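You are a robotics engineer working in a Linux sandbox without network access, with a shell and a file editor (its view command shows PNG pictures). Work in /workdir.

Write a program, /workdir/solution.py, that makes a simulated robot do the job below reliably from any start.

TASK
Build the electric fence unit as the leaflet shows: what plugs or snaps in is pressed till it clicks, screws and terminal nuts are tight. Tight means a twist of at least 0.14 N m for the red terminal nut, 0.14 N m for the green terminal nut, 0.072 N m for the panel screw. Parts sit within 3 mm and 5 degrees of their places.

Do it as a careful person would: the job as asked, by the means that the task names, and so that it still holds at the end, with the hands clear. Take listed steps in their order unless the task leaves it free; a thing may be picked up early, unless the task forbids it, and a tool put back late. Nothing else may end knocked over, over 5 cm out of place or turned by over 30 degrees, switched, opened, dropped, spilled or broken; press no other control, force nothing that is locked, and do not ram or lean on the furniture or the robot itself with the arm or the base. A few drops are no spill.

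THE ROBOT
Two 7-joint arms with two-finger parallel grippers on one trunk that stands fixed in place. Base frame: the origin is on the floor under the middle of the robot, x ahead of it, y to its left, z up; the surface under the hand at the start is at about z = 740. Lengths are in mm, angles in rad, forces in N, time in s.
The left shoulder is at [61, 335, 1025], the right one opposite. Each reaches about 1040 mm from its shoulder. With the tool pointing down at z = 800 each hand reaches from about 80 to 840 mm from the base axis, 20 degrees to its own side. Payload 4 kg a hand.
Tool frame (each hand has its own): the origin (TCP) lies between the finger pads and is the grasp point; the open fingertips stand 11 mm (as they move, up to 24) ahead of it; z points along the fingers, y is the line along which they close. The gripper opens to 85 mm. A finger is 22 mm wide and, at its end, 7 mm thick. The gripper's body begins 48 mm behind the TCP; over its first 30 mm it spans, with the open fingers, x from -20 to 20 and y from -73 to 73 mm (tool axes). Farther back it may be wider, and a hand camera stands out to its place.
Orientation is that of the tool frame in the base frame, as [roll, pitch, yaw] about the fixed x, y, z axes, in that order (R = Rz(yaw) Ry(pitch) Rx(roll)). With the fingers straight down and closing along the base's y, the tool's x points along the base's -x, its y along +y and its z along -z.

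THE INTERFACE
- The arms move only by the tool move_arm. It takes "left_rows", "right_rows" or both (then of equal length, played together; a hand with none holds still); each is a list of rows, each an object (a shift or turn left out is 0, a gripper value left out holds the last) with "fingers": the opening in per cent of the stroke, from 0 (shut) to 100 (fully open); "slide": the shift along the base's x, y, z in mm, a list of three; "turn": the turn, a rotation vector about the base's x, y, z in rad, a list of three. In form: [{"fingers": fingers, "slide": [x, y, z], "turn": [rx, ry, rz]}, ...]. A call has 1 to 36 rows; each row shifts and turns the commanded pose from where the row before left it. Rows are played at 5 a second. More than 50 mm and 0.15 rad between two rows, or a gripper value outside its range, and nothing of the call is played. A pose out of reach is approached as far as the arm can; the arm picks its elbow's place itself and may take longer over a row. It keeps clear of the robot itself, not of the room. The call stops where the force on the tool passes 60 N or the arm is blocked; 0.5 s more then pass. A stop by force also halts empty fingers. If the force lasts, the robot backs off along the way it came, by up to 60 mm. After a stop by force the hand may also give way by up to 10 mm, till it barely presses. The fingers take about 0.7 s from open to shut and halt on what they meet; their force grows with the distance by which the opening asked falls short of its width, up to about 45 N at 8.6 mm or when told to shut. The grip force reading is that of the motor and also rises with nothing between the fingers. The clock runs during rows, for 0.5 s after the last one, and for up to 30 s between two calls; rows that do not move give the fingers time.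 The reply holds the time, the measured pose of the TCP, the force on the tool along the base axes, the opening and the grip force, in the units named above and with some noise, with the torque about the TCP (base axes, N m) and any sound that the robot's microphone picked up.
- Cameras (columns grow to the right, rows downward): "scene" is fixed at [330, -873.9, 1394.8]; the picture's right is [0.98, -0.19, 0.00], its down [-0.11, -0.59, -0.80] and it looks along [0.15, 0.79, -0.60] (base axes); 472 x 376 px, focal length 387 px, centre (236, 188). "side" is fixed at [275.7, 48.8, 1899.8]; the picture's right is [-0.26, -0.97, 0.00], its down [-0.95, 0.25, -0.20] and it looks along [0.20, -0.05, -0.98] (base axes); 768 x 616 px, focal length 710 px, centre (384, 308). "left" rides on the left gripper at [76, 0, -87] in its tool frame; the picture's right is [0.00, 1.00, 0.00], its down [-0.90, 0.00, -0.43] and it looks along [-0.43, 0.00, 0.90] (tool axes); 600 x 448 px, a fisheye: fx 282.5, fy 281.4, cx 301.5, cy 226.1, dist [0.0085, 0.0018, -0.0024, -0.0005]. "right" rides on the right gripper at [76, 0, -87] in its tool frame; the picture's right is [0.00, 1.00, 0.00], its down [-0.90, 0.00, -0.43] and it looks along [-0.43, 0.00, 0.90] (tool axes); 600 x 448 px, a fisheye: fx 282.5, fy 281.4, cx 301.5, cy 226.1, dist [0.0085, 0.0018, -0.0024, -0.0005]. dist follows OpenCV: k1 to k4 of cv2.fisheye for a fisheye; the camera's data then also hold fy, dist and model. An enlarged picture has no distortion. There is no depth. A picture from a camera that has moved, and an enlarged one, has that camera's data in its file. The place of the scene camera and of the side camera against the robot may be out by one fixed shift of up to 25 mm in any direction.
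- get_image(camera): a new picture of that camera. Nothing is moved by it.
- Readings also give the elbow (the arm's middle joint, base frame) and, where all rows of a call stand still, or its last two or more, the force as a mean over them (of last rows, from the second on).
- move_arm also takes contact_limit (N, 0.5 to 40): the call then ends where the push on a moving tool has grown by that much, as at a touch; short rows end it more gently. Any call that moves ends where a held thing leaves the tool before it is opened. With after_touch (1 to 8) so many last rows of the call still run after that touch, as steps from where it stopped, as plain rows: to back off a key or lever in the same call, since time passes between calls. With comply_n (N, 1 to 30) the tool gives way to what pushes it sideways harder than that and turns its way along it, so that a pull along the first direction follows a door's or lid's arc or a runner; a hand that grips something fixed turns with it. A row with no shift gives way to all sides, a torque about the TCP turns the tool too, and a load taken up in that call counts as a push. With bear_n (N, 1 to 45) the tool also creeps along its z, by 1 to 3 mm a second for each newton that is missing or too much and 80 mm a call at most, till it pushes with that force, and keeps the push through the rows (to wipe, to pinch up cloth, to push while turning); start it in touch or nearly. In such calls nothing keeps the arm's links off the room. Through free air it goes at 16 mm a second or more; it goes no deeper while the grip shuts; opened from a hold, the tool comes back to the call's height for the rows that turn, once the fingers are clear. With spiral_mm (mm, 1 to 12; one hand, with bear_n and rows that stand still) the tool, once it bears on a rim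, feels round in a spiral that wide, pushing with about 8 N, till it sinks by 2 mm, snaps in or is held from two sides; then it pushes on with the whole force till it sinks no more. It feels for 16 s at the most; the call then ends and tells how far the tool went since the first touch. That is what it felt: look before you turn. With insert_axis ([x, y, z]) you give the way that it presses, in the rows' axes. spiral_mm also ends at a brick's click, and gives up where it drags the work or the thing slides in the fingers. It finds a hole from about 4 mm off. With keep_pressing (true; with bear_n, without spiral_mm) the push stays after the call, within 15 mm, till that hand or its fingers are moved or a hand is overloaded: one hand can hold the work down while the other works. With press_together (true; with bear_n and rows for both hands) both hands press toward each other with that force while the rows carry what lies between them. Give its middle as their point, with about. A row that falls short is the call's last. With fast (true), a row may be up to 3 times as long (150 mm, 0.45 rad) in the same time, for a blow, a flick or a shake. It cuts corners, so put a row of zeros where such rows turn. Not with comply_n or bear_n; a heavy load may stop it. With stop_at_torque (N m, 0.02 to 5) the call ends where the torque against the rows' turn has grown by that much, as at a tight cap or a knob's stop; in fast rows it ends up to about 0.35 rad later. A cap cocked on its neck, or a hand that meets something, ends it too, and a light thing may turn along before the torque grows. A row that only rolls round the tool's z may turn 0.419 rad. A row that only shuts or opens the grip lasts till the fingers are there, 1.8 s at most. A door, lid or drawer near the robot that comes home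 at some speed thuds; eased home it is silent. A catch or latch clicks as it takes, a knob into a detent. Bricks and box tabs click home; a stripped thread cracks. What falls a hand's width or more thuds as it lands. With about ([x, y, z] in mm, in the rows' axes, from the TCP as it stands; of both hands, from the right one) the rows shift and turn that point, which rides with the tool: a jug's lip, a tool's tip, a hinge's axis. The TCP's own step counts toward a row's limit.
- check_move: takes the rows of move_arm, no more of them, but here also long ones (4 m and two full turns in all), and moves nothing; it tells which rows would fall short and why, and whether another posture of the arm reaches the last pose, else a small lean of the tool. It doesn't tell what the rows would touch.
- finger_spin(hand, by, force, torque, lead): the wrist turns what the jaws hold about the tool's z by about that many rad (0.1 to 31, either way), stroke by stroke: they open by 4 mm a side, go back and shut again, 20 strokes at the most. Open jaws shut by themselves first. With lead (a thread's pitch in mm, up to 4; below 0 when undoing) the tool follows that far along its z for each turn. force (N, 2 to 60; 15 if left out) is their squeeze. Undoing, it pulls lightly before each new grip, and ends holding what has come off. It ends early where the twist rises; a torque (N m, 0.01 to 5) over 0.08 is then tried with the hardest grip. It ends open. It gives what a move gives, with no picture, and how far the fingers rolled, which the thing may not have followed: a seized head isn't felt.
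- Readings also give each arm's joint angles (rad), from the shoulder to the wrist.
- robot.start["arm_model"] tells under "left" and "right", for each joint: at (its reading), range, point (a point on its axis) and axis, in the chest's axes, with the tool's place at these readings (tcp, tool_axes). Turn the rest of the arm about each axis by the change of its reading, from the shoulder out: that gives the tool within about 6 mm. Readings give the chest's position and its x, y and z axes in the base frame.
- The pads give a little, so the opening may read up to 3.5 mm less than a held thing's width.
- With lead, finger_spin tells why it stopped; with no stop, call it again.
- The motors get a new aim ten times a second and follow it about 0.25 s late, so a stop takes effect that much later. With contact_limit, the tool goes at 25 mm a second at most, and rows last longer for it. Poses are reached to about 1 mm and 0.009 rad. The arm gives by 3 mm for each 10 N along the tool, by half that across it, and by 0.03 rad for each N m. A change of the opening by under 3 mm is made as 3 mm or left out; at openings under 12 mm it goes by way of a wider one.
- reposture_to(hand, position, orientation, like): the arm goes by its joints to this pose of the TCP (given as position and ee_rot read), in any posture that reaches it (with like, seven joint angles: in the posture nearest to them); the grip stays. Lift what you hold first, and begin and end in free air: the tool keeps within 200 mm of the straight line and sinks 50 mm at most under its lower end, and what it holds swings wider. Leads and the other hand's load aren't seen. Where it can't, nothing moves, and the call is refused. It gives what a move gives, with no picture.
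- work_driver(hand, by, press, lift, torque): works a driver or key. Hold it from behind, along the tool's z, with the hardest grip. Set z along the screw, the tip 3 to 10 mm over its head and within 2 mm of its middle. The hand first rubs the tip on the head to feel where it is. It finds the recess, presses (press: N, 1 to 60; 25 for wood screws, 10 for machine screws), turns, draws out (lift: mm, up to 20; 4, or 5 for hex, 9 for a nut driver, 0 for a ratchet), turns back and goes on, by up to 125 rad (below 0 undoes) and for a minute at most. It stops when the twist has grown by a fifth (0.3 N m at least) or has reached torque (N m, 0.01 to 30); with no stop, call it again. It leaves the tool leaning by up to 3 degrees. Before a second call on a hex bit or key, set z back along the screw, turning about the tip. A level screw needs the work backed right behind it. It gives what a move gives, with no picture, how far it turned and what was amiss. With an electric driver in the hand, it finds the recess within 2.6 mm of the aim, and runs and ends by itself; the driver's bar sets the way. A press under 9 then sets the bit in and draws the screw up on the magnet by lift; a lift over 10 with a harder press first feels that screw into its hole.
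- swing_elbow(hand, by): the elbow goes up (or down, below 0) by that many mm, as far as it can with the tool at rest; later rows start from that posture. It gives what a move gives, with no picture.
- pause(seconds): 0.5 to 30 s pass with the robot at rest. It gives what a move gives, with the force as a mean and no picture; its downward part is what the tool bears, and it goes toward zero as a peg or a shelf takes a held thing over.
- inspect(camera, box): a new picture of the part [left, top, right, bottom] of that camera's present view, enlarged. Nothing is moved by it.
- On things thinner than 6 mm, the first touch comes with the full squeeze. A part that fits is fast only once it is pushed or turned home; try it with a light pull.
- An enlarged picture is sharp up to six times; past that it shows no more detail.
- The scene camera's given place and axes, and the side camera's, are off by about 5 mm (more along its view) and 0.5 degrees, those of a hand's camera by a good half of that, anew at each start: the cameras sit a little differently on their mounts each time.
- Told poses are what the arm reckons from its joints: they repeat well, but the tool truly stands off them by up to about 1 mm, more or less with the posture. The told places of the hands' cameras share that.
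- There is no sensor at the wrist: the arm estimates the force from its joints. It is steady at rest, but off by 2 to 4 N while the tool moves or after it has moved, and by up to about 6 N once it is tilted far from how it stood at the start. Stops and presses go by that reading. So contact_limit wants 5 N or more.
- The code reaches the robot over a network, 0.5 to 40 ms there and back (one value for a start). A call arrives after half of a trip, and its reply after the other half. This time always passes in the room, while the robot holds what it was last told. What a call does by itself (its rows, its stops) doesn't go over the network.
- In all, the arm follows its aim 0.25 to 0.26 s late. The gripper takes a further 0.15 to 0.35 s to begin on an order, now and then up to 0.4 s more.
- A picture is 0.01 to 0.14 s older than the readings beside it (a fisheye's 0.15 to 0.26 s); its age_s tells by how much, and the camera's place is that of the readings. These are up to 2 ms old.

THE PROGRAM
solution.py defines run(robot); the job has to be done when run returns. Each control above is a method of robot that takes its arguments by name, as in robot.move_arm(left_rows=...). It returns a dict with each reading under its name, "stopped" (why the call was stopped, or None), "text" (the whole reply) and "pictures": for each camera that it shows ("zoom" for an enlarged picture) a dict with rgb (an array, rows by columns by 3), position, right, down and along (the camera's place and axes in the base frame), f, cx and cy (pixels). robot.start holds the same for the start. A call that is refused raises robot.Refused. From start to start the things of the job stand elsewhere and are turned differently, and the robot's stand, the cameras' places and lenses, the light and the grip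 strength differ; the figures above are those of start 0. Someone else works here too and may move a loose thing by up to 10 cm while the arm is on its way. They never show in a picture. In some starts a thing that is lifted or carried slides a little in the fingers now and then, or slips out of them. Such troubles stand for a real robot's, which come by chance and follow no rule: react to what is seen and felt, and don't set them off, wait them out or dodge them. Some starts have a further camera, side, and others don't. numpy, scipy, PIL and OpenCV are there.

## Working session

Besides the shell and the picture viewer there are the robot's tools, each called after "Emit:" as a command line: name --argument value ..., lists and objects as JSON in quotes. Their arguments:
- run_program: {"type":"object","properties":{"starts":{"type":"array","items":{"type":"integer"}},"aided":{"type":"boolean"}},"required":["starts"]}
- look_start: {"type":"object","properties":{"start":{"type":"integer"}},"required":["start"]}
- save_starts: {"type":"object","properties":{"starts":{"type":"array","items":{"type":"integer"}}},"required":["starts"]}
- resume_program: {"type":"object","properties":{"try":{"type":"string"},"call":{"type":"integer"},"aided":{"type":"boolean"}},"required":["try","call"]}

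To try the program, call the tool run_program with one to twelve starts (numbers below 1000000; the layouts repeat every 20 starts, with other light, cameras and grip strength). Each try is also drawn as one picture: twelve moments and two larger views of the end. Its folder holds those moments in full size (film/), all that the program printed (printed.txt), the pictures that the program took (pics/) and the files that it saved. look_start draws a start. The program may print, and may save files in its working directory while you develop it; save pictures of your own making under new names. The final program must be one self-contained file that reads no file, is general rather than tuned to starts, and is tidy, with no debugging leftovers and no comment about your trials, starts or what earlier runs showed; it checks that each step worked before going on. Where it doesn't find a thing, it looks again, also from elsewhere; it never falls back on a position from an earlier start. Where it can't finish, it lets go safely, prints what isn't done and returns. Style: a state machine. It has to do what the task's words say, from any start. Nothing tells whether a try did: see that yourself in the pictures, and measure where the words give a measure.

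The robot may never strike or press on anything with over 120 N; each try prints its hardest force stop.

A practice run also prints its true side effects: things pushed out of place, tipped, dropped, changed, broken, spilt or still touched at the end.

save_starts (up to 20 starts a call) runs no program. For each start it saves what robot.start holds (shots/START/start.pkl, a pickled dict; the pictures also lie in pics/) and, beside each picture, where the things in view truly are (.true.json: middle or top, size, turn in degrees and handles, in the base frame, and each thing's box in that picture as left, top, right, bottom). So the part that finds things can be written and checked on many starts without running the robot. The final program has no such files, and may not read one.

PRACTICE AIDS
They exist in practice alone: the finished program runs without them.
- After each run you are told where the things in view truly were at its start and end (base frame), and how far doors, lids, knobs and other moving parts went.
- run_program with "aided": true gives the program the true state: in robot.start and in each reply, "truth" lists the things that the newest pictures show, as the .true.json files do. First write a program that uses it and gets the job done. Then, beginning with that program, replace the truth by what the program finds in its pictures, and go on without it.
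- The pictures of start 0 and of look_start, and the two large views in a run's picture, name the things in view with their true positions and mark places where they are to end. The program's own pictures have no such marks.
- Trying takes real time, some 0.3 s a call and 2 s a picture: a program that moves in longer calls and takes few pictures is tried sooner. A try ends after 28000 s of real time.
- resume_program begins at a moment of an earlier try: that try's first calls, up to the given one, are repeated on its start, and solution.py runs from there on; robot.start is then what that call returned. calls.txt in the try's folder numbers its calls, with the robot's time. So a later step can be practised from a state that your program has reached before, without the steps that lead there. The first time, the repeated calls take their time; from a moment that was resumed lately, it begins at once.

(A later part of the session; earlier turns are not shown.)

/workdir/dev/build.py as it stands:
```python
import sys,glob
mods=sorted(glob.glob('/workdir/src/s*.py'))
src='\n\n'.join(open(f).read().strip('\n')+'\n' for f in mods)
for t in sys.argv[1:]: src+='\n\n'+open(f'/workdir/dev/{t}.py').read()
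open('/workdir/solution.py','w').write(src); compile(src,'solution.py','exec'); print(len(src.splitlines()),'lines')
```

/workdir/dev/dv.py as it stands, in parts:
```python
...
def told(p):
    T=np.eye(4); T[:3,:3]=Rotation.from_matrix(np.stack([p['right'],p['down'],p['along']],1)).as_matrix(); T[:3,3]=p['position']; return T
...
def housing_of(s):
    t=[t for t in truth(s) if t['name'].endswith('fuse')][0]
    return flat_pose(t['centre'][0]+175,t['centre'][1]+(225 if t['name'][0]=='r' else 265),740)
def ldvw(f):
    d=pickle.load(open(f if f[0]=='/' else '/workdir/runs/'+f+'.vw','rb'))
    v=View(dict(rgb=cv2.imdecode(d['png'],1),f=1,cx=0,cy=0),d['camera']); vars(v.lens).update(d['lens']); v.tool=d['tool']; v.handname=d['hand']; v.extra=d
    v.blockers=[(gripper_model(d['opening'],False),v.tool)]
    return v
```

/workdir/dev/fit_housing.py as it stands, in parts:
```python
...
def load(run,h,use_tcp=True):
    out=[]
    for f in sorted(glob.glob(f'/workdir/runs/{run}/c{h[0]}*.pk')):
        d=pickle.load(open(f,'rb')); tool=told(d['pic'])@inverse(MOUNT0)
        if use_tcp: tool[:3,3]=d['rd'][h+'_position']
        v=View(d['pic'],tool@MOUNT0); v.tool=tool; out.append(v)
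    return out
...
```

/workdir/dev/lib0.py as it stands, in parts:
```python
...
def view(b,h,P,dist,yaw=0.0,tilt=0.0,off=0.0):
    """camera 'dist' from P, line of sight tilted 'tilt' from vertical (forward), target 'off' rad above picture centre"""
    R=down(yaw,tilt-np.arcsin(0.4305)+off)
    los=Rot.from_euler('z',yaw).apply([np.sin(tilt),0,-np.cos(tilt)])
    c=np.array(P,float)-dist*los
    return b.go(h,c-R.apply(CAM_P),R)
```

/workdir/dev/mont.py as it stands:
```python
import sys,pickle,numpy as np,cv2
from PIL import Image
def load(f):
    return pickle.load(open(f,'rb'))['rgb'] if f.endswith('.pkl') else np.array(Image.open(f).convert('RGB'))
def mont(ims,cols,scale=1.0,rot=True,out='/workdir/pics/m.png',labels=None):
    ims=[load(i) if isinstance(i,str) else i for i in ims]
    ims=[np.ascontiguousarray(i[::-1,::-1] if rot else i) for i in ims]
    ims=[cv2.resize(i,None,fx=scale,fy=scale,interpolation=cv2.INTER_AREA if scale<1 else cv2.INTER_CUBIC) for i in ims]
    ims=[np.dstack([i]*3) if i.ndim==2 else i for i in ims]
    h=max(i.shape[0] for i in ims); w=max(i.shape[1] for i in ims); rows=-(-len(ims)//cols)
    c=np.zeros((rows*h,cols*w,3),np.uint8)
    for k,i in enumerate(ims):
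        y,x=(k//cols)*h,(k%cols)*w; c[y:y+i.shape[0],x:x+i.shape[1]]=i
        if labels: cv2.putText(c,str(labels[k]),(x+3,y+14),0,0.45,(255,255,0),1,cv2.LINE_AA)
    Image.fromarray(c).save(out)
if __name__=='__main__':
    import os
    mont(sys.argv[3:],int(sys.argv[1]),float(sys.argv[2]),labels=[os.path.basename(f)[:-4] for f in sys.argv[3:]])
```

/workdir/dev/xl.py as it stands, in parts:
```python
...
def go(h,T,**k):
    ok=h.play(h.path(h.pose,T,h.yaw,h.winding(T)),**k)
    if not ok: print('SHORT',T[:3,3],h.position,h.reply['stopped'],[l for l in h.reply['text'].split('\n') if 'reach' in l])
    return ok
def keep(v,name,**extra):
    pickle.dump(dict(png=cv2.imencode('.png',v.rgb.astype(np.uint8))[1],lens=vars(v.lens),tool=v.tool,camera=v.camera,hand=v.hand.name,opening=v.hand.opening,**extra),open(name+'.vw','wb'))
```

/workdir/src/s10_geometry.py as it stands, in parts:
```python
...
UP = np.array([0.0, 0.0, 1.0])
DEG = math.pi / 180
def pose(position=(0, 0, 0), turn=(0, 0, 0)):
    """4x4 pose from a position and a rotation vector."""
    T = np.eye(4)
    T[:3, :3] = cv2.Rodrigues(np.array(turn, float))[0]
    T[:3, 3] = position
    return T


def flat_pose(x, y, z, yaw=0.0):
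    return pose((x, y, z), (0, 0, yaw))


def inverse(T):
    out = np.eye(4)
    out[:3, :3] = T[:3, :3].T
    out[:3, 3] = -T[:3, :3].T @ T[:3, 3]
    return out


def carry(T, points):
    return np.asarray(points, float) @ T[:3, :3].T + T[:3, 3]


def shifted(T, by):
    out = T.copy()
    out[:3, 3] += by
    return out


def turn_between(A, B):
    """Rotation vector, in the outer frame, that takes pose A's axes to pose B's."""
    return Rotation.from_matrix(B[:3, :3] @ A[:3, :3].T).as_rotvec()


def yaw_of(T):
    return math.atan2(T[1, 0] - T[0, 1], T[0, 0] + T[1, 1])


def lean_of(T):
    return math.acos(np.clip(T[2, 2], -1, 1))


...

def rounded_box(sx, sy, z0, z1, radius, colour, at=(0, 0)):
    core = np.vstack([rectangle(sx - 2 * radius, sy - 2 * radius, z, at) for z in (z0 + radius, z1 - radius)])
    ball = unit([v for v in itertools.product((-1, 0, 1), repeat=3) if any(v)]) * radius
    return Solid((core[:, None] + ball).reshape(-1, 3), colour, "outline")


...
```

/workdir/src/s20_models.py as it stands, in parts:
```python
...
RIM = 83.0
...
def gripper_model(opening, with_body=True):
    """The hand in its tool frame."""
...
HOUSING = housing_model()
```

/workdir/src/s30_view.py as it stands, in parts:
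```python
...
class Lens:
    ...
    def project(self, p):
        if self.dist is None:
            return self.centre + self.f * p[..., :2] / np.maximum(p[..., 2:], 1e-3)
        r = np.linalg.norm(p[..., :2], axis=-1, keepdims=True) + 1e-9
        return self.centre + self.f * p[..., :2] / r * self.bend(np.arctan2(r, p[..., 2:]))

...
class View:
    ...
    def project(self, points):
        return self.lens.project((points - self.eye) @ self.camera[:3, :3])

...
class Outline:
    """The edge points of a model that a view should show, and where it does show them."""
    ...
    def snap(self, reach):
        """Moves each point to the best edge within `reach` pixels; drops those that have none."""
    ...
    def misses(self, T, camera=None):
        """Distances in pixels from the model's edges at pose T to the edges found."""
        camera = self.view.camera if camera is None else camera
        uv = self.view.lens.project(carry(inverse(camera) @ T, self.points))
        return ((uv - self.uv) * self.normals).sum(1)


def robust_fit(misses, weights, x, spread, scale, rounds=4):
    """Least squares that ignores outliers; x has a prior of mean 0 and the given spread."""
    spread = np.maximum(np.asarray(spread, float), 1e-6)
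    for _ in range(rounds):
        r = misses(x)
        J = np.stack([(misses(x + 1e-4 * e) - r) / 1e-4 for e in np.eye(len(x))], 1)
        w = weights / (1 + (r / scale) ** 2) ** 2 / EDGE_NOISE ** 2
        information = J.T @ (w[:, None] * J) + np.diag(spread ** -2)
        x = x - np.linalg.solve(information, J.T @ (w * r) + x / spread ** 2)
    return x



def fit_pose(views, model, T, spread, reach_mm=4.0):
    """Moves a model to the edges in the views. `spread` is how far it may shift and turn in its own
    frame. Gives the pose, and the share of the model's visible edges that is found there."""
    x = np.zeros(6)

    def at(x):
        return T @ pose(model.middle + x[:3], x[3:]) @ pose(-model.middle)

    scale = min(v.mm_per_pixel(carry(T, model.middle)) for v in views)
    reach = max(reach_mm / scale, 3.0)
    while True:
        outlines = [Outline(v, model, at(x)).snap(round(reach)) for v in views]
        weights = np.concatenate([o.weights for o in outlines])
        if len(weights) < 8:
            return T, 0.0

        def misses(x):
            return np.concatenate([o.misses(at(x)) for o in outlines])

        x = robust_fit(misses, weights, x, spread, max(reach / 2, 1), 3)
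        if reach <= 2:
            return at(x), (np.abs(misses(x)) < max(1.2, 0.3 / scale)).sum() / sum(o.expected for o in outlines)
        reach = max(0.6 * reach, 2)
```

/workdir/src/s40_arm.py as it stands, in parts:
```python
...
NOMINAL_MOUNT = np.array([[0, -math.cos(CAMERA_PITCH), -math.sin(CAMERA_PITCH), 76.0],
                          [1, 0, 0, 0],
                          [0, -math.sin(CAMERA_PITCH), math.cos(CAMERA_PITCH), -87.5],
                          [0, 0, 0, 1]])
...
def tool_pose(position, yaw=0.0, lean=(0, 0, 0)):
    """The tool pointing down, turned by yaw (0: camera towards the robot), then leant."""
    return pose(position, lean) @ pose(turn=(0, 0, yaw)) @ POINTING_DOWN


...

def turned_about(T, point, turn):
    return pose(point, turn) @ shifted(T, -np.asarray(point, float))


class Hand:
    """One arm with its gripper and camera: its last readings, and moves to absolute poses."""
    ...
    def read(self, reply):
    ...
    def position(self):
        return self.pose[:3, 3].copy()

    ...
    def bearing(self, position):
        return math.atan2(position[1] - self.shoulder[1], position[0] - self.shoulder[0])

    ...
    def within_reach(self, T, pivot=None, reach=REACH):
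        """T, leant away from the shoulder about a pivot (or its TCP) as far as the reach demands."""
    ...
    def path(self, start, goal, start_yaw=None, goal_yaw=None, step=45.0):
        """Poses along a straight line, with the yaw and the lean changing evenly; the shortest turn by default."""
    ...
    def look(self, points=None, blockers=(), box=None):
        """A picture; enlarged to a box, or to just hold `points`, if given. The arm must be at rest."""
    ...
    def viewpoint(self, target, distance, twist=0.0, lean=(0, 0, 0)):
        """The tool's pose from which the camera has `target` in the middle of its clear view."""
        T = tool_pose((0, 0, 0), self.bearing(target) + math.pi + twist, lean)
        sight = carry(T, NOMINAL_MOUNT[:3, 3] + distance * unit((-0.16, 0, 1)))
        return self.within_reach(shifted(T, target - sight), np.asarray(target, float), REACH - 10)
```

```bash
cd /workdir; cat > dev/y2.py <<'EOF'
def run(robot):
    L,R=Hand(robot,'left'),Hand(robot,'right')
    park=lambda h: tool_pose((300,h.side*540,1060),h.bearing((300,h.side*540))+math.pi)
    things=[('battery',439,191,767,95,50),('cap',723,9,764,47,42),('trafo',665,-491,766,-16,45),('siren',413,-490,758,0,32),('board',418,337,756,69,66),('relay',474,-225,754,-34,24),
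      ('fuse',415,-275,759,-90,17),('screw',513,-205,748,0,12),('rrocker',619,-423,752,12,22),('rocker',463,-418,752,128,22),('display',365,-282,750,102,32),('lamp',573,-222,752,0,18),('knob',605,-323,749,0,18),('nut',551,-269,751,0,20)]
    go(L,park(L))
    for h in (R,L):
      for name,x,y,z,yaw,r in things:
        if (h is L)!=(y>100): continue
        c=np.array([x,y,z],float)
        b=h.bearing(c)
        views=[(0,-.16,150)]+([(tw,.75,215) for tw in (-2.6,-1.3,0.3,1.5)] if name not in('siren','screw','lamp','knob','nut') else [(-2.6,.85,215),(1.9,.45,170)])
        for k,(tw,ln,d) in enumerate(views):
            a=b+math.pi+tw
            T=h.viewpoint(c,d+(z-750)*2+(r-20)*.8,tw,np.array([-math.sin(a),math.cos(a),0])*-ln*(-1)*(-1) if False else np.array([math.sin(a),-math.cos(a),0])*ln)
            low=carry(T,gripper_model(85).corners)[:,2].min()
            if low<835: T=shifted(T,(0,0,835-low)) if k or name=='cap' else shifted(T,(0,0,max(0,800-low)))
            print(name,k,T[:3,3],(T@h.mount)[:3,3]-c,low)
            go(h,h.within_reach(shifted(h.pose,(0,0,max(0,930-h.position[2]))))); go(h,h.within_reach(shifted(T,(0,0,max(0,930-T[2,3]))))); go(h,T,rest=3)
            keep(h.look(c+r*np.array(list(itertools.product((-1,1),repeat=3)))*.75),f'{name}{k}',c=c,yaw=yaw+90)
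      go(h,h.within_reach(shifted(h.pose,(0,0,max(0,1000-h.position[2]))))); go(h,park(h))
EOF
cat > /tmp/a.py <<'EOF'
import sys; sys.path.insert(0,'/workdir/dev')
from dv import *
for a in (0,1,2):
    T=tool_pose((0,0,0),a,np.array([math.sin(a),-math.cos(a),0])*.75)
    print((T@NOMINAL_MOUNT)[:3,3], T[:3,0],T[:3,2])
EOF
python3 /tmp/a.py
```

```text
[-115.25    0.     12.22] [-0.73  0.   -0.68] [ 0.68  0.   -0.73]
[-62.27 -96.98  12.22] [-0.4  -0.62 -0.68] [ 0.37  0.57 -0.73]
[  47.96 -104.8    12.22] [ 0.3  -0.67 -0.68] [-0.28  0.62 -0.73]
```

```bash
cd /workdir; python3 dev/build.py xl y2
```

```text
651 lines
```

Emit:
run_program --starts '[20]'

```text
start 20: the program ran to its end; ended at 394 s after 247 calls; force stops 0; side effects: none; picture: runs/022_start20/film.png
truly, at the start (base frame, mm): battery pack middle [439.0, 191.0, 767.0], turned 95.0 degrees; pulse capacitor middle [723.0, 8.0, 764.0], turned 47.0 degrees; pulse transformer middle [665.0, -491.0, 766.0], turned -16.0 degrees; round siren middle [413.0, -490.0, 758.0], turned -80.0 degrees; control board middle [418.0, 337.0, 756.0], turned 69.0 degrees; fence unit panel middle [648.0, 346.0, 766.0], turned -47.0 degrees; plug-in relay middle [474.0, -225.0, 754.0], turned -34.0 degrees; red fuse middle [415.0, -275.0, 759.0], turned -90.0 degrees; yellow fuse middle [415.0, -315.0, 759.0], turned -90.0 degrees; panel screw middle [594.0, -470.0, 748.0], turned -163.0 degrees; panel screw middle [513.0, -205.0, 748.0], turned 155.0 degrees; rocker switch middle [619.0, -423.0, 752.0], turned 12.0 degrees; rocker switch middle [606.0, -369.0, 752.0], turned -163.0 degrees; rocker switch middle [462.0, -178.0, 752.0], turned -90.0 degrees; rocker switch middle [462.0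, -418.0, 752.0], turned 128.0 degrees; voltage display middle [364.0, -282.0, 750.0], turned 102.0 degrees
truly, at the end (base frame, mm): battery pack middle [439.0, 191.0, 767.0], turned 95.0 degrees; pulse capacitor middle [723.0, 8.0, 764.0], turned 47.0 degrees; pulse transformer middle [665.0, -491.0, 766.0], turned -16.0 degrees; round siren middle [413.0, -490.0, 758.0], turned -80.0 degrees; control board middle [418.0, 337.0, 756.0], turned 69.0 degrees; fence unit panel middle [648.0, 346.0, 766.0], turned -47.0 degrees; plug-in relay middle [474.0, -225.0, 754.0], turned -34.0 degrees; red fuse middle [415.0, -275.0, 759.0], turned -90.0 degrees; yellow fuse middle [415.0, -315.0, 759.0], turned -90.0 degrees; panel screw middle [594.0, -470.0, 748.0], turned -163.0 degrees; panel screw middle [513.0, -205.0, 748.0], turned 155.0 degrees; rocker switch middle [619.0, -423.0, 752.0], turned 12.0 degrees; rocker switch middle [606.0, -369.0, 752.0], turned -163.0 degrees; rocker switch middle [462.0, -178.0, 752.0], turned -90.0 degrees; rocker switch middle [462.0, -418.0, 752.0], turned 128.0 degrees; voltage display middle [364.0, -282.0, 750.0], turned 102.0 degrees
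; short by 5.0 mm and 0.07 rad)']
display 2 [ 391.55 -337.9   875.87] [  75.99 -160.01  138.09] 860.3112841710291
display 3 [ 420.1  -253.83  875.87] [157.72  80.63 138.09] 860.3112841710291
display 4 [ 358.71 -220.44  875.87] [-18.   176.22 138.09] 860.3112841710291
lamp 0 [ 513.15 -235.22  812.62] [ -0.2   -0.04 159.12] 793.2844667896981
lamp 1 [ 523.63 -268.83  867.22] [-133.46 -126.58  115.87] 844.1421003875845
lamp 2 [ 577.12 -228.77  849.7 ] [-51.23  84.21 143.43] 833.0070233157888
knob 0 [ 543.73 -324.32  812.62] [ -0.2   -0.   162.12] 784.2844722146625
knob 1 [ 551.75 -356.62  861.02] [-151.25  -95.49  112.68] 837.9441063459038
knob 2 [ 608.9  -333.66  849.7 ] [-32.69  89.35 146.43] 825.0845175174558
nut 0 [ 490.25 -277.17  812.62] [ -0.2   -0.03 160.12] 791.8844671513623
nut 1 [ 498.15 -311.33  866.01] [-143.3  -114.78  115.66] 842.9289007848058
nut 2 [ 554.64 -276.29  849.7 ] [-43.92  87.99 144.43] 831.6788562625667
battery 0 [381.66 212.86 876.51] [ -0.26   0.1  208.  ] 863.8844165183606
battery 1 [340.51 173.34 922.62] [-211.93  -37.99  167.84] 907.0679366682243
battery 2 [429.67  91.38 922.62] [ -20.08 -214.37  167.84] 907.0679366682243
battery 3 [536.42 185.51 924.19] [212.24 -12.81 171.23] 908.3987754818401
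SHORT [536.42 185.51 930.  ] [524.3 175.2 929.2] None ['left hand out of reach, approached as far as the arm can: row 11 (row 11: joint 6 at its end (1 is at the shoulder); short by 4.0 mm and 0.052 rad)']
SHORT [536.42 185.51 924.19] [526.1 176.2 930.3] None ['left hand out of reach, approached as far as the arm can: row 1 (row 1: joint 6 at its end (1 is at the shoulder); short by 7.0 mm and 0.07 rad)']
battery 4 [481.16 281.74 922.62] [ 90.73 195.26 167.84] 907.0679366682243
board 0 [356.64 336.73 856.31] [ -0.27  -0.   198.8 ] 843.6844248366394
board 1 [338.69 288.81 905.97] [-177.8  -108.05  162.19] 890.4117134662781
SHORT [338.69 288.81 930.  ] [342.9 296.  930.5] None ['left hand out of reach, approached as far as the arm can: row 17 (row 17: joint 4 at its end (1 is at the shoulder); short by 2.0 mm and 0.07 rad)']
SHORT [338.69 288.81 905.97] [343.2 294.2 928.4] None ['left hand out of reach, approached as far as the arm can: row 1 (row 1: joint 4 at its end (1 is at the shoulder); short by 5.0 mm and 0.052 rad)']
board 2 [443.22 247.69 905.97] [  56.55 -200.22  162.19] 890.4117134662781
board 3 [506.53 364.82 905.97] [198.48  62.37 162.19] 890.4117134662781
board 4 [424.15 429.6  905.97] [ 13.79 207.6  162.19] 890.4117134662781
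```

```bash
cd /workdir; cat > /tmp/a.py <<'EOF'
import sys; sys.path.insert(0,'/workdir/dev')
from dv import *
ims=[]
for n in ('battery','cap','trafo','relay','fuse','rocker','display'):
    for k in range(5):
        v=ldvw(f'022_start20/{n}{k}'); im=(255*(v.rgb/255)**.8).astype(np.uint8); ims.append(cv2.resize(im,None,fx=250/max(im.shape),fy=250/max(im.shape),interpolation=cv2.INTER_AREA))
mont(ims,5,1,rot=True)
EOF
python3 /tmp/a.py
```

```text
(no output)
```

View /workdir/pics/m.png

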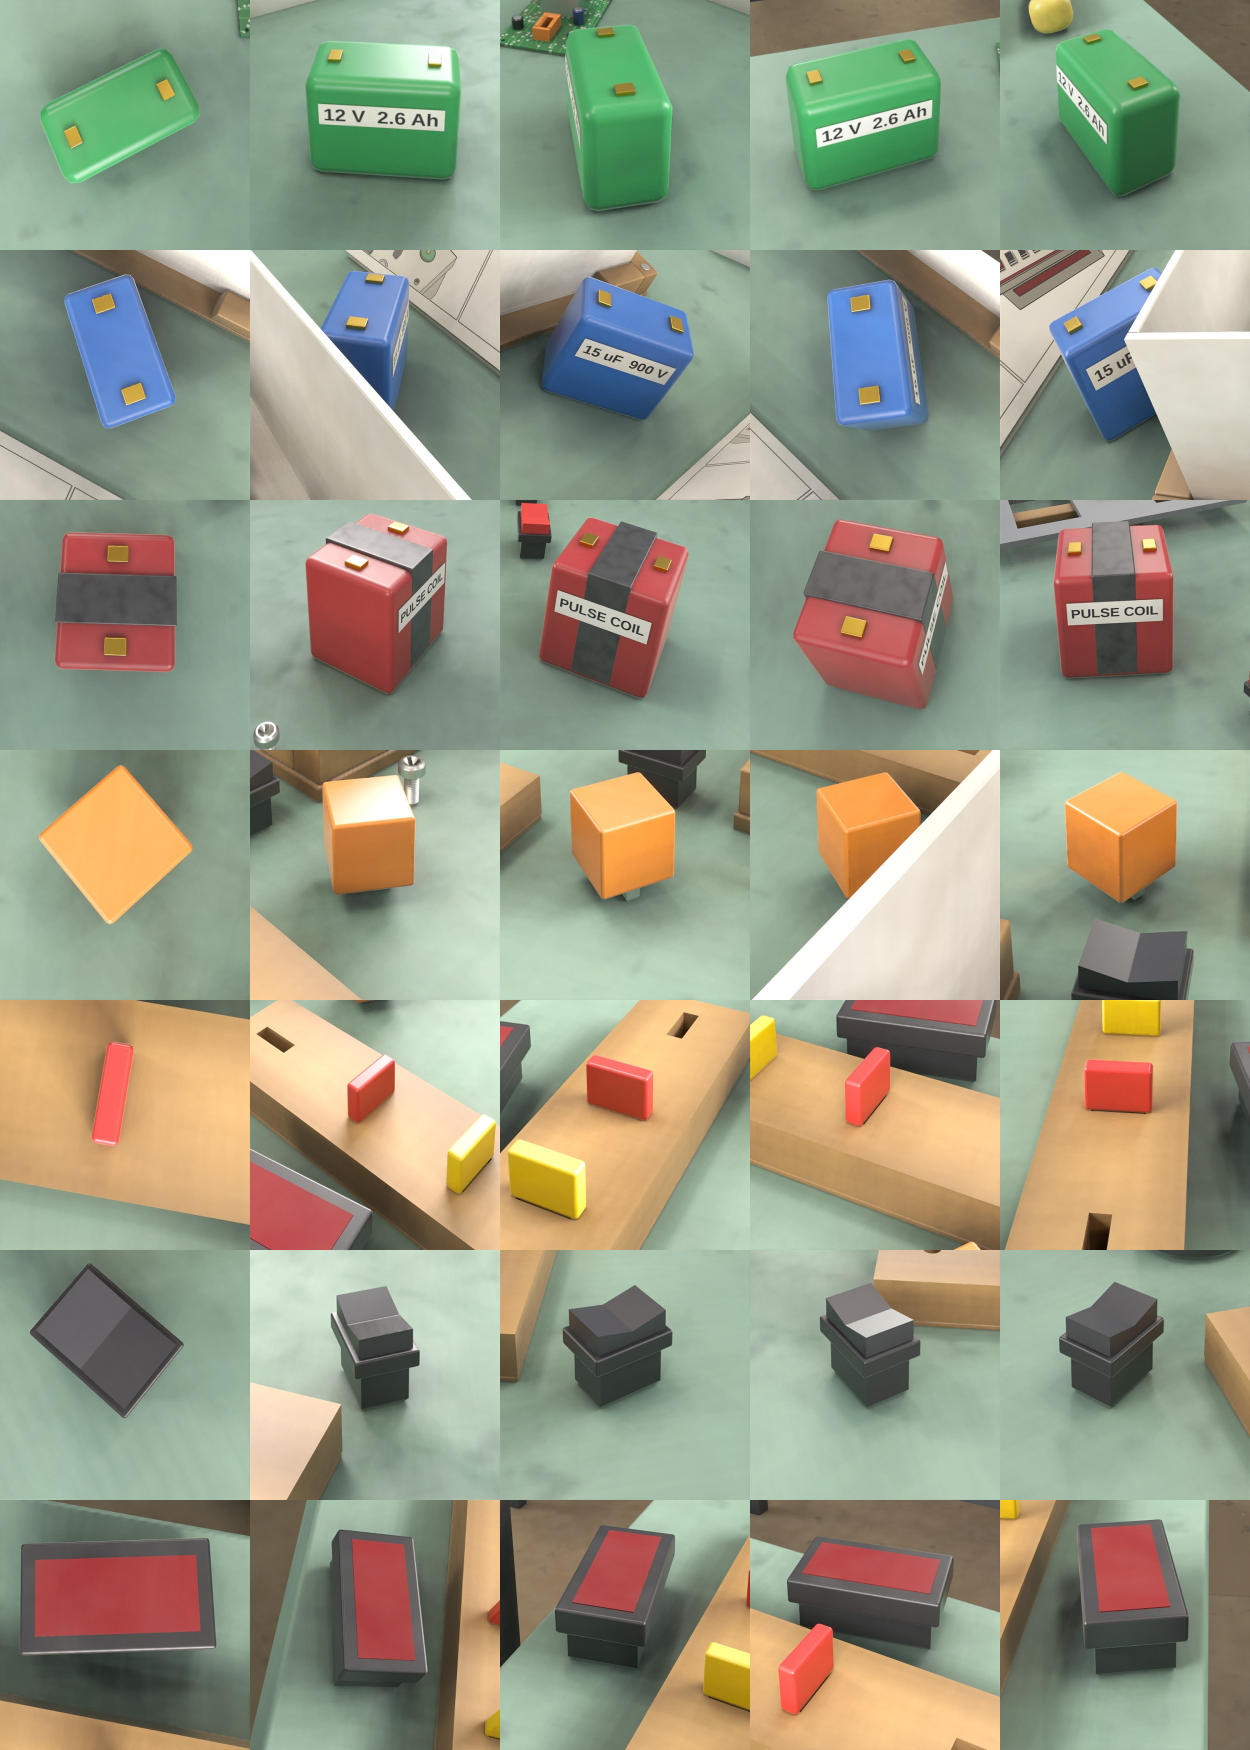

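```bash
cd /workdir; python3 - <<'EOF'
import re
s=open('src/s10_geometry.py').read()
s=s.replace('''def rounded_box(sx, sy, z0, z1, radius, colour, at=(0, 0)):''','''def rounded_box(sx, sy, z0, z1, radius, colour, at=(0, 0), edges="all"):''').replace('''reshape(-1, 3), colour, "outline")''','''reshape(-1, 3), colour, edges)''')
open('src/s10_geometry.py','w').write(s)
EOF
cat > dev/pfit2.py <<'EOF'
from dv import *
from scipy.spatial import cKDTree
def calib(views,T,zs=1.0,verbose=True):
    x=np.zeros(12); sp=[20,20,zs,.003,.003,.05,3,3,4,.01,.01,.01]
    for reach in (14,8,4,2,2):
        Tn=T@pose(x[:3],x[3:6]); M=NOMINAL_MOUNT@pose(x[6:9],x[9:])
        for v in views: v.camera=v.tool@M
        os_=[Outline(v,HOUSING,Tn).snap(reach) for v in views]
        f=lambda x:np.concatenate([o.misses(T@pose(x[:3],x[3:6]),o.view.tool@NOMINAL_MOUNT@pose(x[6:9],x[9:])) for o in os_])
        x=robust_fit(f,np.concatenate([o.weights for o in os_]),x,sp,max(reach/2,1))
    Tn=T@pose(x[:3],x[3:6]); M=NOMINAL_MOUNT@pose(x[6:9],x[9:])
    r=f(x)
    if verbose: print('calib',Tn[:3,3],x[3:6]*1000,'mount',M[:3,3],x[9:]*1000,'mad',np.median(abs(r)).round(3),len(r))
    return Tn,M
def rundir(s): return f'020_start{s}' if s in (20,26) else f'021_start{s}'
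def mounts(s,**k):
    return {h:calib([ldvw(f'{rundir(s)}/c_{h}{k}') for k in range(4)],housing_of(s),**k) for h in ('right','left')}
def dim_fit(views,build,p,free,T,reaches=(10,6,4,3,2,2),px=4,blur=1):
    p=dict(p); n=len(views); base_cam=[v.camera.copy() for v in views]; xc=np.zeros(3*n)
    def cam(i,xc):
        d=np.linalg.norm(base_cam[i][:3,3]-T[:3,3]); return shifted(base_cam[i],xc[3*i:3*i+3])
    for reach in reaches:
        m=build(p); os_=[Outline(v,m,T,px).snap(reach) for v in views]
        a,b=m.edges[:,:3],m.edges[:,3:6]; D=[]; idx=[]
        for o in os_:
            t=np.clip(((o.points[:,None]-a)*(b-a)).sum(-1)/((b-a)**2).sum(-1),0,1)
            d=np.linalg.norm(o.points[:,None]-(a+t[...,None]*(b-a)),axis=-1); e=d.argmin(1); idx.append((e,t[np.arange(len(e)),e]))
        allp=np.vstack([a,b])
        for k in free:
            q=dict(p); q[k]+=0.02; m2=build(q); p2=np.vstack([m2.edges[:,:3],m2.edges[:,3:6]])
            j=cKDTree(p2).query(allp)[1]; dp=(p2[j]-allp)/0.02; dp[np.linalg.norm(dp,axis=1)>4]=0
            D.append([dp[e]*(1-t[:,None])+dp[len(a)+e]*t[:,None] for e,t in idx])
        base=[o.points.copy() for o in os_]
        Ds=[np.stack([D[k][i] for k in range(len(free))],-1) for i in range(n)]
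        def f(x):
            out=[]
            for i,(o,b0,dd) in enumerate(zip(os_,base,Ds)):
                o.points=b0+dd@x[6+3*n:]; out.append(o.misses(T@pose(x[:3],x[3:6]),cam(i,x[6:6+3*n])))
            return np.concatenate(out)
        sp=[5,5,5,.002,.002,.05]+[.08]*(3*n)+[.1 if reach>6 else 1]*len(free)
        x=np.zeros(len(sp)); x[6:6+3*n]=xc
        x=robust_fit(f,np.concatenate([o.weights for o in os_]),x,sp,max(reach/2,.7),3)
        r=f(x); T=T@pose(x[:3],x[3:6]); xc=x[6:6+3*n]
        for i,v in enumerate(views): v.camera=cam(i,xc)
        for k,d in zip(free,x[6+3*n:]): p[k]+=d
    print('T',T[:3,3],round(yaw_of(T)/DEG,2),'lean',round(lean_of(T)/DEG,2),'mad',np.median(abs(r)).round(2),'camshift',abs(xc).max().round(2),' '.join(f'{k}={p[k]:.2f}' for k in free))
    return p,T
EOF
cat > /tmp/a.py <<'EOF'
import sys; sys.path.insert(0,'/workdir/dev')
from pfit2 import *
out={}
for s in range(20,31):
    print(s); out[s]=mounts(s)
pickle.dump(out,open('/workdir/dev/mounts.pk','wb'))
EOF
python3 /tmp/a.py
```

```text
20
calib [589.3  -50.11 740.08] [  5.12  -4.33 -13.68] mount [ 74.19  -6.19 -85.45] [12.68 10.67 16.9 ] mad 0.467 1570
calib [590.07 -49.77 741.47] [ 0.13 -0.64 -5.59] mount [ 76.59   0.24 -89.77] [-0.7  -6.12  6.13] mad 0.256 1754
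21
calib [640.38 100.59 741.32] [ 0.28 -0.52 -7.57] mount [ 73.01   1.94 -82.47] [ 1.43 -9.   -0.26] mad 0.355 1881
calib [640.71 100.22 734.26] [-3.57 -5.59  7.37] mount [ 76.71   1.46 -80.59] [  8.62  -5.65 -10.07] mad 0.489 1961
22
calib [640.33  50.24 740.22] [-0.27 -0.25  7.95] mount [ 75.62   0.81 -82.5 ] [-2.99  0.06 -9.03] mad 0.266 1994
calib [640.03  49.71 740.76] [-1.28  0.86  3.24] mount [ 76.53  -2.54 -88.21] [-1.74  1.3  -2.81] mad 0.354 2019
23
calib [539.66 -50.07 740.67] [-0.35  1.65  8.08] mount [ 73.72   1.5  -82.46] [ 0.81  3.43 -4.76] mad 0.278 2013
calib [539.72 -50.22 739.51] [-1.52  1.91  6.21] mount [ 74.92  -1.48 -80.82] [ 3.54  8.09 -4.19] mad 0.231 1987
24
calib [590.96 100.05 737.14] [ 2.51 -9.64 14.99] mount [ 74.79  -2.36 -80.94] [17.1   9.08 -5.41] mad 0.469 1893
calib [588.84  99.63 740.98] [-1.5   2.18 13.25] mount [ 77.58  -0.36 -88.12] [-2.94 11.76 -6.05] mad 0.259 1968
25
calib [540.24  -0.1  741.18] [-0.26 -0.93 -3.49] mount [ 75.39   1.76 -90.94] [ 2.97 -1.26 -1.5 ] mad 0.292 1776
calib [540.64  -0.32 740.45] [-1.49 -1.09 -4.7 ] mount [ 75.54  -1.04 -87.84] [ 1.21  0.74 10.34] mad 0.203 1781
26
calib [689.54  51.34 739.67] [-0.14 -3.75  9.68] mount [ 77.27  -0.59 -83.19] [ 7.44 -3.59 -3.33] mad 0.281 1730
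calib [689.94  49.8  741.07] [-1.42  0.73 -1.34] mount [ 76.68  -1.58 -86.81] [-4.01  6.5  -3.69] mad 0.256 1605
27
calib [540.87 149.87 741.66] [ 1.   -0.69 -0.54] mount [ 74.38   0.53 -85.32] [-2.15 -3.59 -4.94] mad 0.211 1945
calib [538.5  150.73 740.9 ] [ 2.02 -1.89 26.06] mount [ 73.25   6.28 -86.35] [ 20.44 -10.64 -22.96] mad 0.427 1704
28
calib [690.54 100.35 741.3 ] [ 1.03 -1.32 -8.71] mount [ 73.57   0.13 -83.39] [-3.61 -1.47 13.06] mad 0.226 1844
calib [689.22 100.07 741.17] [10.66  3.62 17.8 ] mount [ 80.73  -2.81 -80.28] [-28.09  11.23 -15.04] mad 0.675 1671
29
calib [638.82  99.83 740.4 ] [ -0.04   2.39 -10.6 ] mount [ 74.66   1.82 -85.16] [ 1.83 -2.49 11.5 ] mad 0.238 1812
calib [639.97  99.99 740.76] [-1.81  1.21  6.23] mount [ 73.95  -4.69 -83.81] [ 4.59  0.41 -5.12] mad 0.256 1914
30
calib [690.22 -49.61 740.48] [0.87 1.19 0.34] mount [ 74.72   1.67 -84.36] [ 2.01 -0.49  0.7 ] mad 0.215 2025
calib [689.64 -50.07 741.28] [-0.29  0.39  8.69] mount [ 77.76  -0.49 -83.46] [ 0.86  5.41 -3.22] mad 0.159 1970
```

```bash
cd /workdir; python3 - <<'EOF'
s=open('src/s30_view.py').read()
s=s.replace('''    return x



def fit_pose''','''    return x


def search_pose(views, model, T, span, beam=10):
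    """The level move, within `span` (x, y, z, yaw), that lays most of the model's edges on the views' edges."""
    outlines = [o for o in (Outline(v, model, T) for v in views) if o.expected]
    if not outlines:
        return T, 0.0
    centre = carry(T, model.middle)
    radius = np.linalg.norm((model.high - model.low)[:2]) / 2
    span = np.array(span, float) * (1, 1, 1, radius)
    pixel = min(o.scale for o in outlines)
    step = max(span.max() / 4, pixel)
    moves = np.array(list(itertools.product(*(np.arange(-n, n + 1) for n in np.round(span / step))))) * step
    nearby = np.array(list(itertools.product(*((-1, 0, 1) if s else (0,) for s in span))))
    while True:
        cos, sin = np.cos(moves[:, 3:] / radius), np.sin(moves[:, 3:] / radius)
        scores = []
        for o in outlines:
            blur = 2.0 ** max(round(math.log2(0.6 * step / o.scale)), 0)
            some = slice(None, None, int(max(blur / 2, o.expected / 250, 1)))
            x, y, z = (carry(T, o.points[some]) - centre).T
            points = centre + moves[:, None, :3] + np.stack([cos * x - sin * y, sin * x + cos * y, z + 0 * cos], -1)
            contrast = o.view.contrast(o.view.project(points), o.normals[some], blur)
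            scores.append((contrast / (contrast + 15)).mean(1))
        scores = np.average(scores, 0, [o.expected for o in outlines])
        best = moves[np.argsort(-scores)[:beam]]
        if step <= 1.2 * pixel:
            return turned_about(shifted(T, best[0, :3]), centre + best[0, :3], UP * best[0, 3] / radius), scores.max()
        step /= 2
        moves = np.unique((best[:, None] + step * nearby).reshape(-1, 4).round(6), axis=0)


def fit_pose''')
open('src/s30_view.py','w').write(s)
s=open('src/s40_arm.py').read()
t='''def turned_about(T, point, turn):
    return pose(point, turn) @ shifted(T, -np.asarray(point, float))


'''
open('src/s40_arm.py','w').write(s.replace(t,''))
s=open('src/s10_geometry.py').read()
open('src/s10_geometry.py','w').write(s.replace('def turn_between',t+'def turn_between'))
s=open('dev/pfit2.py').read()
a=s.index('def calib'); b=s.index('def rundir')
s=s[:a]+'''def calib(views,T,zs=1.0,verbose=True):
    x=np.zeros(12); sp=[20,20,zs,.003,.003,.05,3,3,4,.01,.01,.01]
    os_=[]
    for v in views:
        v.camera=v.tool@NOMINAL_MOUNT
        Ti,sc=search_pose([v],HOUSING,T,(10,10,10,.04)); Ti,sh=fit_pose([v],HOUSING,Ti,(3,3,3,.01,.01,.01),1.5)
        if verbose>1: print(Ti[:3,3],sc,sh)
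        os_.append(Outline(v,HOUSING,Ti).snap(2))
    for scale in (10,3,1.5,1):
        f=lambda x:np.concatenate([o.misses(T@pose(x[:3],x[3:6]),o.view.tool@NOMINAL_MOUNT@pose(x[6:9],x[9:])) for o in os_])
        x=robust_fit(f,np.concatenate([o.weights for o in os_]),x,sp,scale)
    Tn=T@pose(x[:3],x[3:6]); M=NOMINAL_MOUNT@pose(x[6:9],x[9:])
    for v in views: v.camera=v.tool@M
    r=f(x)
    if verbose: print('calib',Tn[:3,3],x[3:6]*1000,'mount',M[:3,3],x[9:]*1000,'mad',np.median(abs(r)).round(3),len(r))
    return Tn,M
'''+s[b:]
open('dev/pfit2.py','w').write(s)
EOF
time python3 /tmp/a.py
```

```text
20
calib [590.07 -50.25 742.09] [-0.62 -0.07 22.46] mount [ 80.9   -2.83 -89.55] [ -1.31  12.57 -19.56] mad 0.184 1793
calib [590.06 -49.76 741.48] [ 0.18 -0.56 -5.83] mount [ 76.59   0.25 -89.78] [-0.73 -6.23  6.35] mad 0.249 1756
21
calib [640.39 100.58 741.32] [ 0.24 -0.71 -6.68] mount [ 73.03   1.96 -82.47] [ 1.33 -8.77 -1.15] mad 0.35 1872
calib [640.34 100.4  740.87] [-1.14 -0.87 -1.48] mount [ 79.14  -0.76 -86.89] [ 1.33 -2.59  0.28] mad 0.218 1990
22
calib [640.33  50.24 740.15] [-0.27 -0.17  7.96] mount [ 75.65   0.8  -82.42] [-3.07  0.08 -9.03] mad 0.263 1994
calib [640.03  49.71 740.78] [-1.28  0.82  3.39] mount [ 76.53  -2.57 -88.23] [-1.76  1.45 -2.93] mad 0.347 2018
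23
calib [539.66 -50.07 740.63] [-0.38  1.63  8.43] mount [ 73.73   1.5  -82.43] [ 0.81  3.54 -5.09] mad 0.278 2015
calib [539.72 -50.22 739.51] [-1.51  1.86  6.06] mount [ 74.91  -1.46 -80.82] [ 3.58  7.99 -4.09] mad 0.229 1987
24
calib [590.41 100.02 741.51] [ 0.09 -0.9   4.71] mount [ 79.     0.71 -84.51] [ 3.65 -3.09  1.1 ] mad 0.247 1935
calib [588.84  99.63 741.  ] [-1.56  2.13 13.04] mount [ 77.57  -0.36 -88.13] [-2.93 11.71 -5.87] mad 0.259 1969
25
calib [540.23  -0.04 741.13] [ 0.42 -0.65 -4.84] mount [ 75.27   1.71 -90.86] [ 3.44 -1.51 -0.01] mad 0.286 1780
calib [540.65  -0.32 740.44] [-1.43 -1.25 -5.  ] mount [ 75.58  -1.04 -87.81] [ 1.1   0.63 10.61] mad 0.204 1787
26
calib [690.39  49.77 740.4 ] [-1.67 -1.25  8.51] mount [ 79.4   -0.8  -87.18] [ 2.79 -3.44 -2.23] mad 0.169 1851
calib [690.08  50.04 740.1 ] [ 0.1   1.45 -8.34] mount [ 76.59   0.04 -85.94] [-3.17 -0.49  1.  ] mad 0.273 1589
27
calib [540.88 149.87 741.63] [ 1.01 -0.77 -0.84] mount [ 74.39   0.59 -85.29] [-2.19 -3.86 -4.72] mad 0.209 1948
calib [539.02 150.3  741.81] [-0.23  1.69  4.9 ] mount [ 81.7   -0.11 -89.31] [ 2.18  4.56 -1.83] mad 0.169 2058
28
calib [690.54 100.36 741.3 ] [ 1.02 -1.43 -8.68] mount [ 73.59   0.14 -83.37] [-3.66 -1.5  13.07] mad 0.222 1845
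calib [690.4  100.64 741.39] [-0.27 -1.3   1.37] mount [ 71.15  -1.77 -80.74] [-2.28  2.8  -4.83] mad 0.179 1903
29
calib [638.81  99.83 740.4 ] [  0.1    2.41 -10.71] mount [ 74.68   1.84 -85.15] [ 1.75 -2.56 11.58] mad 0.235 1813
calib [639.95  99.98 740.82] [-1.74  1.24  6.11] mount [ 73.96  -4.67 -83.87] [ 4.52  0.31 -5.01] mad 0.251 1915
30
calib [690.23 -49.61 740.47] [0.83 1.09 0.48] mount [ 74.72   1.63 -84.35] [ 2.04 -0.33  0.64] mad 0.209 2026
calib [689.64 -50.08 741.26] [-0.34  0.36  8.65] mount [ 77.77  -0.51 -83.43] [ 0.83  5.44 -3.19] mad 0.163 1972
real	0m44.358s
user	0m38.311s
sys	0m8.548s
```

```bash
cd /workdir; python3 - <<'EOF'
s=open('dev/pfit2.py').read()
a=s.index('def calib'); b=s.index('def rundir')
s=s[:a]+'''from scipy.optimize import least_squares
def calib(views,T,verbose=True):
    top=pose((0,0,RIM)); seen=[]
    for v in views:
        v.camera=v.tool@NOMINAL_MOUNT
        Ti,sc=search_pose([v],HOUSING,T,(10,10,10,.04)); Ti,sh=fit_pose([v],HOUSING,Ti,(5,5,5,.02,.02,.02),1.5)
        seen.append(inverse(v.camera)@Ti@top)
    def f(x):
        H=T@flat_pose(*x[:4])@top; M=NOMINAL_MOUNT@pose(x[4:7],x[7:])
        r=[np.r_[(v.tool@M@c-H)[:3,3]/.4,turn_between(H,v.tool@M@c)/.002] for v,c in zip(views,seen)]
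        return np.concatenate(r+[x/(20,20,.5,.1,2,2,4,.004,.004,.004)])
    x=least_squares(f,np.zeros(10),loss='soft_l1',f_scale=2).x
    Tn=T@flat_pose(*x[:4]); M=NOMINAL_MOUNT@pose(x[4:7],x[7:])
    for v in views: v.camera=v.tool@M
    r=f(x)[:-10].reshape(-1,6)
    if verbose: print('calib',Tn[:3,3],round(x[3]*1000,1),'mount',M[:3,3],x[7:]*1000,'rms mm',(r[:,:3]*.4).std(0),'mrad',(r[:,3:]*2).std(0))
    return Tn,M
'''+s[b:]
open('dev/pfit2.py','w').write(s)
EOF
time python3 /tmp/a.py
```

```text
20
calib [590.27 -50.   740.13] -1.1 mount [ 80.91  -1.94 -87.63] [-0.51  2.7   1.79] rms mm [0.2  0.19 0.16] mrad [1.52 1.25 0.29]
calib [590.22 -49.87 740.04] 2.9 mount [ 76.15  -0.38 -88.46] [ 1.3  -1.71 -1.07] rms mm [0.14 0.13 0.14] mrad [1.92 1.88 0.37]
21
calib [640.49 100.49 740.11] -2.2 mount [ 73.34   0.51 -81.13] [ 0.74 -3.03 -2.71] rms mm [0.17 0.19 0.26] mrad [2.   2.79 0.3 ]
calib [640.34 100.39 740.1 ] 0.4 mount [ 79.25  -0.75 -86.1 ] [ 1.21 -2.   -1.35] rms mm [0.1  0.04 0.2 ] mrad [0.95 1.08 0.26]
22
calib [640.33  50.36 740.09] -0.8 mount [ 75.76   1.18 -82.36] [-3.25 -3.88 -1.2 ] rms mm [0.1  0.13 0.3 ] mrad [2.2  1.26 0.27]
calib [640.18  49.83 740.04] -1.2 mount [ 76.48  -1.74 -87.51] [-1.28 -2.24  0.27] rms mm [0.15 0.05 0.14] mrad [0.81 1.13 0.29]
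23
calib [539.87 -49.98 740.07] 1.8 mount [ 73.79   1.26 -81.87] [0.83 1.83 1.69] rms mm [0.2  0.1  0.08] mrad [1.15 1.04 0.23]
calib [539.79 -50.08 740.07] -1.3 mount [ 75.4   -0.58 -81.26] [1.77 3.06 1.63] rms mm [0.09 0.15 0.14] mrad [0.7  0.72 0.6 ]
24
calib [590.48 100.03 740.16] 5.4 mount [ 79.44   0.18 -83.11] [ 2.59 -1.22  1.18] rms mm [0.11 0.14 0.13] mrad [1.32 1.19 0.07]
calib [589.13  99.84 740.07] 1.6 mount [ 77.55   0.96 -87.2 ] [-2.51  4.25  3.14] rms mm [0.14 0.09 0.04] mrad [1.84 1.39 0.17]
25
calib [540.18  -0.03 740.02] -2.3 mount [ 75.37   0.64 -89.63] [ 3.89  2.14 -0.19] rms mm [0.21 0.13 1.13] mrad [6.13 4.73 1.34]
calib [540.59  -0.23 739.99] 0.9 mount [ 75.57  -1.33 -87.36] [1.34 3.43 5.41] rms mm [0.07 0.05 0.18] mrad [1.54 1.96 0.06]
26
calib [690.36  50.   740.06] 2.4 mount [ 79.25  -0.46 -86.83] [ 3.43 -6.25  3.16] rms mm [0.02 0.04 0.13] mrad [1.58 0.79 0.33]
calib [689.89  49.95 740.15] -7.0 mount [ 76.34  -0.45 -85.74] [-3.02  0.78  0.01] rms mm [0.93 0.23 2.19] mrad [1.24 1.37 0.24]
27
calib [540.95 149.85 740.11] -3.2 mount [ 75.03  -0.05 -83.65] [-3.82 -2.68 -1.37] rms mm [0.18 0.14 0.09] mrad [0.68 0.87 0.31]
calib [539.34 150.32 740.15] 1.2 mount [ 81.65   0.63 -87.68] [2.83 1.33 0.75] rms mm [0.14 0.09 0.1 ] mrad [1.02 0.69 0.29]
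28
calib [690.74 100.32 740.09] -0.3 mount [ 73.41  -0.05 -82.13] [-2.81  1.8   5.3 ] rms mm [0.19 0.04 0.18] mrad [1.38 1.28 0.49]
calib [690.46 100.6  740.12] -2.6 mount [ 71.08  -1.54 -79.49] [-1.63  0.82 -1.23] rms mm [0.1  0.12 0.15] mrad [1.19 0.92 0.29]
29
calib [639.09  99.8  740.05] -1.1 mount [ 74.82   1.37 -84.72] [1.51 1.87 3.02] rms mm [0.14 0.1  0.17] mrad [1.55 1.18 0.29]
calib [640.1  100.06 740.1 ] 0.9 mount [ 73.98  -3.59 -83.11] [ 4.67 -4.31 -1.52] rms mm [0.16 0.2  0.23] mrad [1.57 1.92 0.21]
30
calib [690.32 -49.67 740.07] 1.1 mount [ 75.15   0.73 -83.84] [0.72 2.39 1.27] rms mm [0.11 0.15 0.14] mrad [0.78 0.78 0.2 ]
calib [689.87 -50.05 740.15] 4.4 mount [ 77.84   0.2  -82.31] [ 0.79  1.94 -0.17] rms mm [0.1  0.07 0.07] mrad [0.74 0.88 0.14]
real	0m40.967s
user	0m35.264s
sys	0m8.264s
```

```bash
cd /workdir; cat > /tmp/b.py <<'EOF'
import sys; sys.path.insert(0,'/workdir/dev')
from dv import *
for s in range(20):
    d=pickle.load(open(f'/workdir/shots/{s}/start.pkl','rb'))
    o=[]
    for h in ('right','left'):
        T=pose(d[h+'_position'],Rotation.from_euler('xyz',d[h+'_ee_rot']).as_rotvec()); p=d['pictures'][h]
        M=inverse(T)@told(p); o+= [M[:3,3].round(1),(turn_between(NOMINAL_MOUNT,M)*1000).round(0),round(p['f'],1)]
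    print(s,*o,np.array(d['pictures']['scene']['position']).round(0),'side' in d['pictures'],d['chest position'])
EOF
python3 /tmp/b.py
```

```text
0 [ 76.7  -0.3 -87.9] [-1.  1. -0.] 282.5 [ 77.3  -0.9 -87.1] [-1. -0. -0.] 282.5 [ 330. -874. 1395.] True [-0.1, 0.1, 1024.8]
1 [ 76.2   0.9 -88.2] [ 1. -0.  1.] 282.5 [ 75.6   1.1 -87.1] [ 0. -1. -0.] 282.5 [ 195. -768. 1815.] True [-0.0, -0.0, 1024.8]
2 [ 76.6   0.4 -88.2] [1. 0. 1.] 282.5 [ 76.    1.1 -87.3] [-1.  1.  2.] 282.5 [ 187.   22. 1885.] True [0.0, -0.0, 1024.7]
3 [ 77.   -0.4 -88.1] [ 1. -2.  0.] 282.5 [ 77.8  -1.  -87.4] [ 0. -1. -2.] 282.5 [ 785.  192. 2161.] True [0.1, -0.0, 1024.9]
4 [ 75.6  -0.1 -88.2] [-2.  1.  0.] 282.5 [ 75.3  -0.2 -87.1] [ 0.  2. -2.] 282.5 [  60. -584. 2009.] True [0.1, 0.0, 1024.8]
5 [ 76.2   0.5 -87.6] [-2.  1.  0.] 282.5 [ 76.1   1.  -87. ] [-2.  2. -1.] 282.5 [ 730.  881. 1907.] True [-0.1, 0.1, 1024.7]
6 [ 76.3   0.1 -87.8] [-2. -0. -2.] 282.5 [ 76.    0.9 -87. ] [ 0. -1. -1.] 282.5 [  123. -1088.  1354.] True [-0.0, 0.1, 1024.8]
7 [ 76.6  -0.  -88.1] [ 0. -0. -0.] 282.5 [ 77.3  -0.6 -87.2] [ 1. -1. -1.] 282.5 [ 197. -654. 1503.] True [0.1, -0.1, 1024.6]
8 [ 76.7   0.1 -87.7] [-0.  1.  1.] 282.5 [ 76.7   0.8 -86.9] [ 1. -0. -0.] 282.5 [  26. -559. 2002.] True [0.0, 0.0, 1024.8]
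9 [ 76.8   0.1 -88. ] [-1.  1.  1.] 282.5 [ 77.8   0.2 -87. ] [0. 1. 1.] 282.5 [ 263. -699. 1489.] True [-0.0, 0.1, 1024.7]
10 [ 76.6   0.6 -87.9] [ 1. -0.  2.] 282.5 [ 77.7   0.7 -86.7] [0. 0. 1.] 282.5 [ 358. -836. 1403.] True [0.0, 0.1, 1024.8]
11 [ 76.1  -0.2 -87.9] [-1. -0.  1.] 282.5 [ 75.4  -1.  -87.3] [-2. -0.  1.] 282.5 [ 756. -921. 1894.] True [-0.0, 0.0, 1025.0]
12 [ 75.7   0.3 -88. ] [-0.  2. -1.] 282.5 [ 75.3   0.6 -87.2] [-2.  2.  0.] 282.5 [ 288. -630. 1618.] True [-0.1, 0.0, 1024.6]
13 [ 76.5  -0.8 -87.8] [ 0.  1. -2.] 282.5 [ 76.9  -1.1 -86.8] [ 1.  0. -2.] 282.5 [  77. -774. 1395.] True [0.1, 0.0, 1024.8]
14 [ 76.5  -0.3 -88.4] [1. 1. 2.] 282.5 [ 76.9  -1.1 -87.1] [2. 1. 1.] 282.5 [ 281. -857. 1515.] True [-0.1, -0.1, 1024.7]
15 [ 76.8   0.2 -88.1] [-1.  1. -0.] 282.5 [ 77.5   0.7 -87.1] [-0.  1.  0.] 282.5 [ 413. -694. 1549.] True [0.1, 0.1, 1024.8]
16 [ 76.5   0.5 -87.9] [0. 0. 2.] 282.5 [ 77.1   1.2 -86.8] [-0. -1.  2.] 282.5 [ 770. -948. 1771.] True [-0.2, -0.1, 1024.7]
17 [ 76.9   0.4 -87.7] [-0. -3.  1.] 282.5 [ 77.    0.8 -86.9] [ 1. -3.  1.] 282.5 [ 486.   94. 1969.] True [-0.1, -0.2, 1025.0]
18 [ 76.5  -0.4 -87.3] [-1.  2. -0.] 282.5 [ 77.2  -0.4 -87. ] [-1.  1.  1.] 282.5 [ 744. -573. 1641.] True [-0.1, -0.1, 1024.8]
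19 [ 76.4   0.3 -87.6] [-1.  1.  0.] 282.5 [ 77.    1.2 -86.8] [-1.  0.  0.] 282.5 [  23. -218. 1688.] True [-0.1, 0.0, 1024.7]
```

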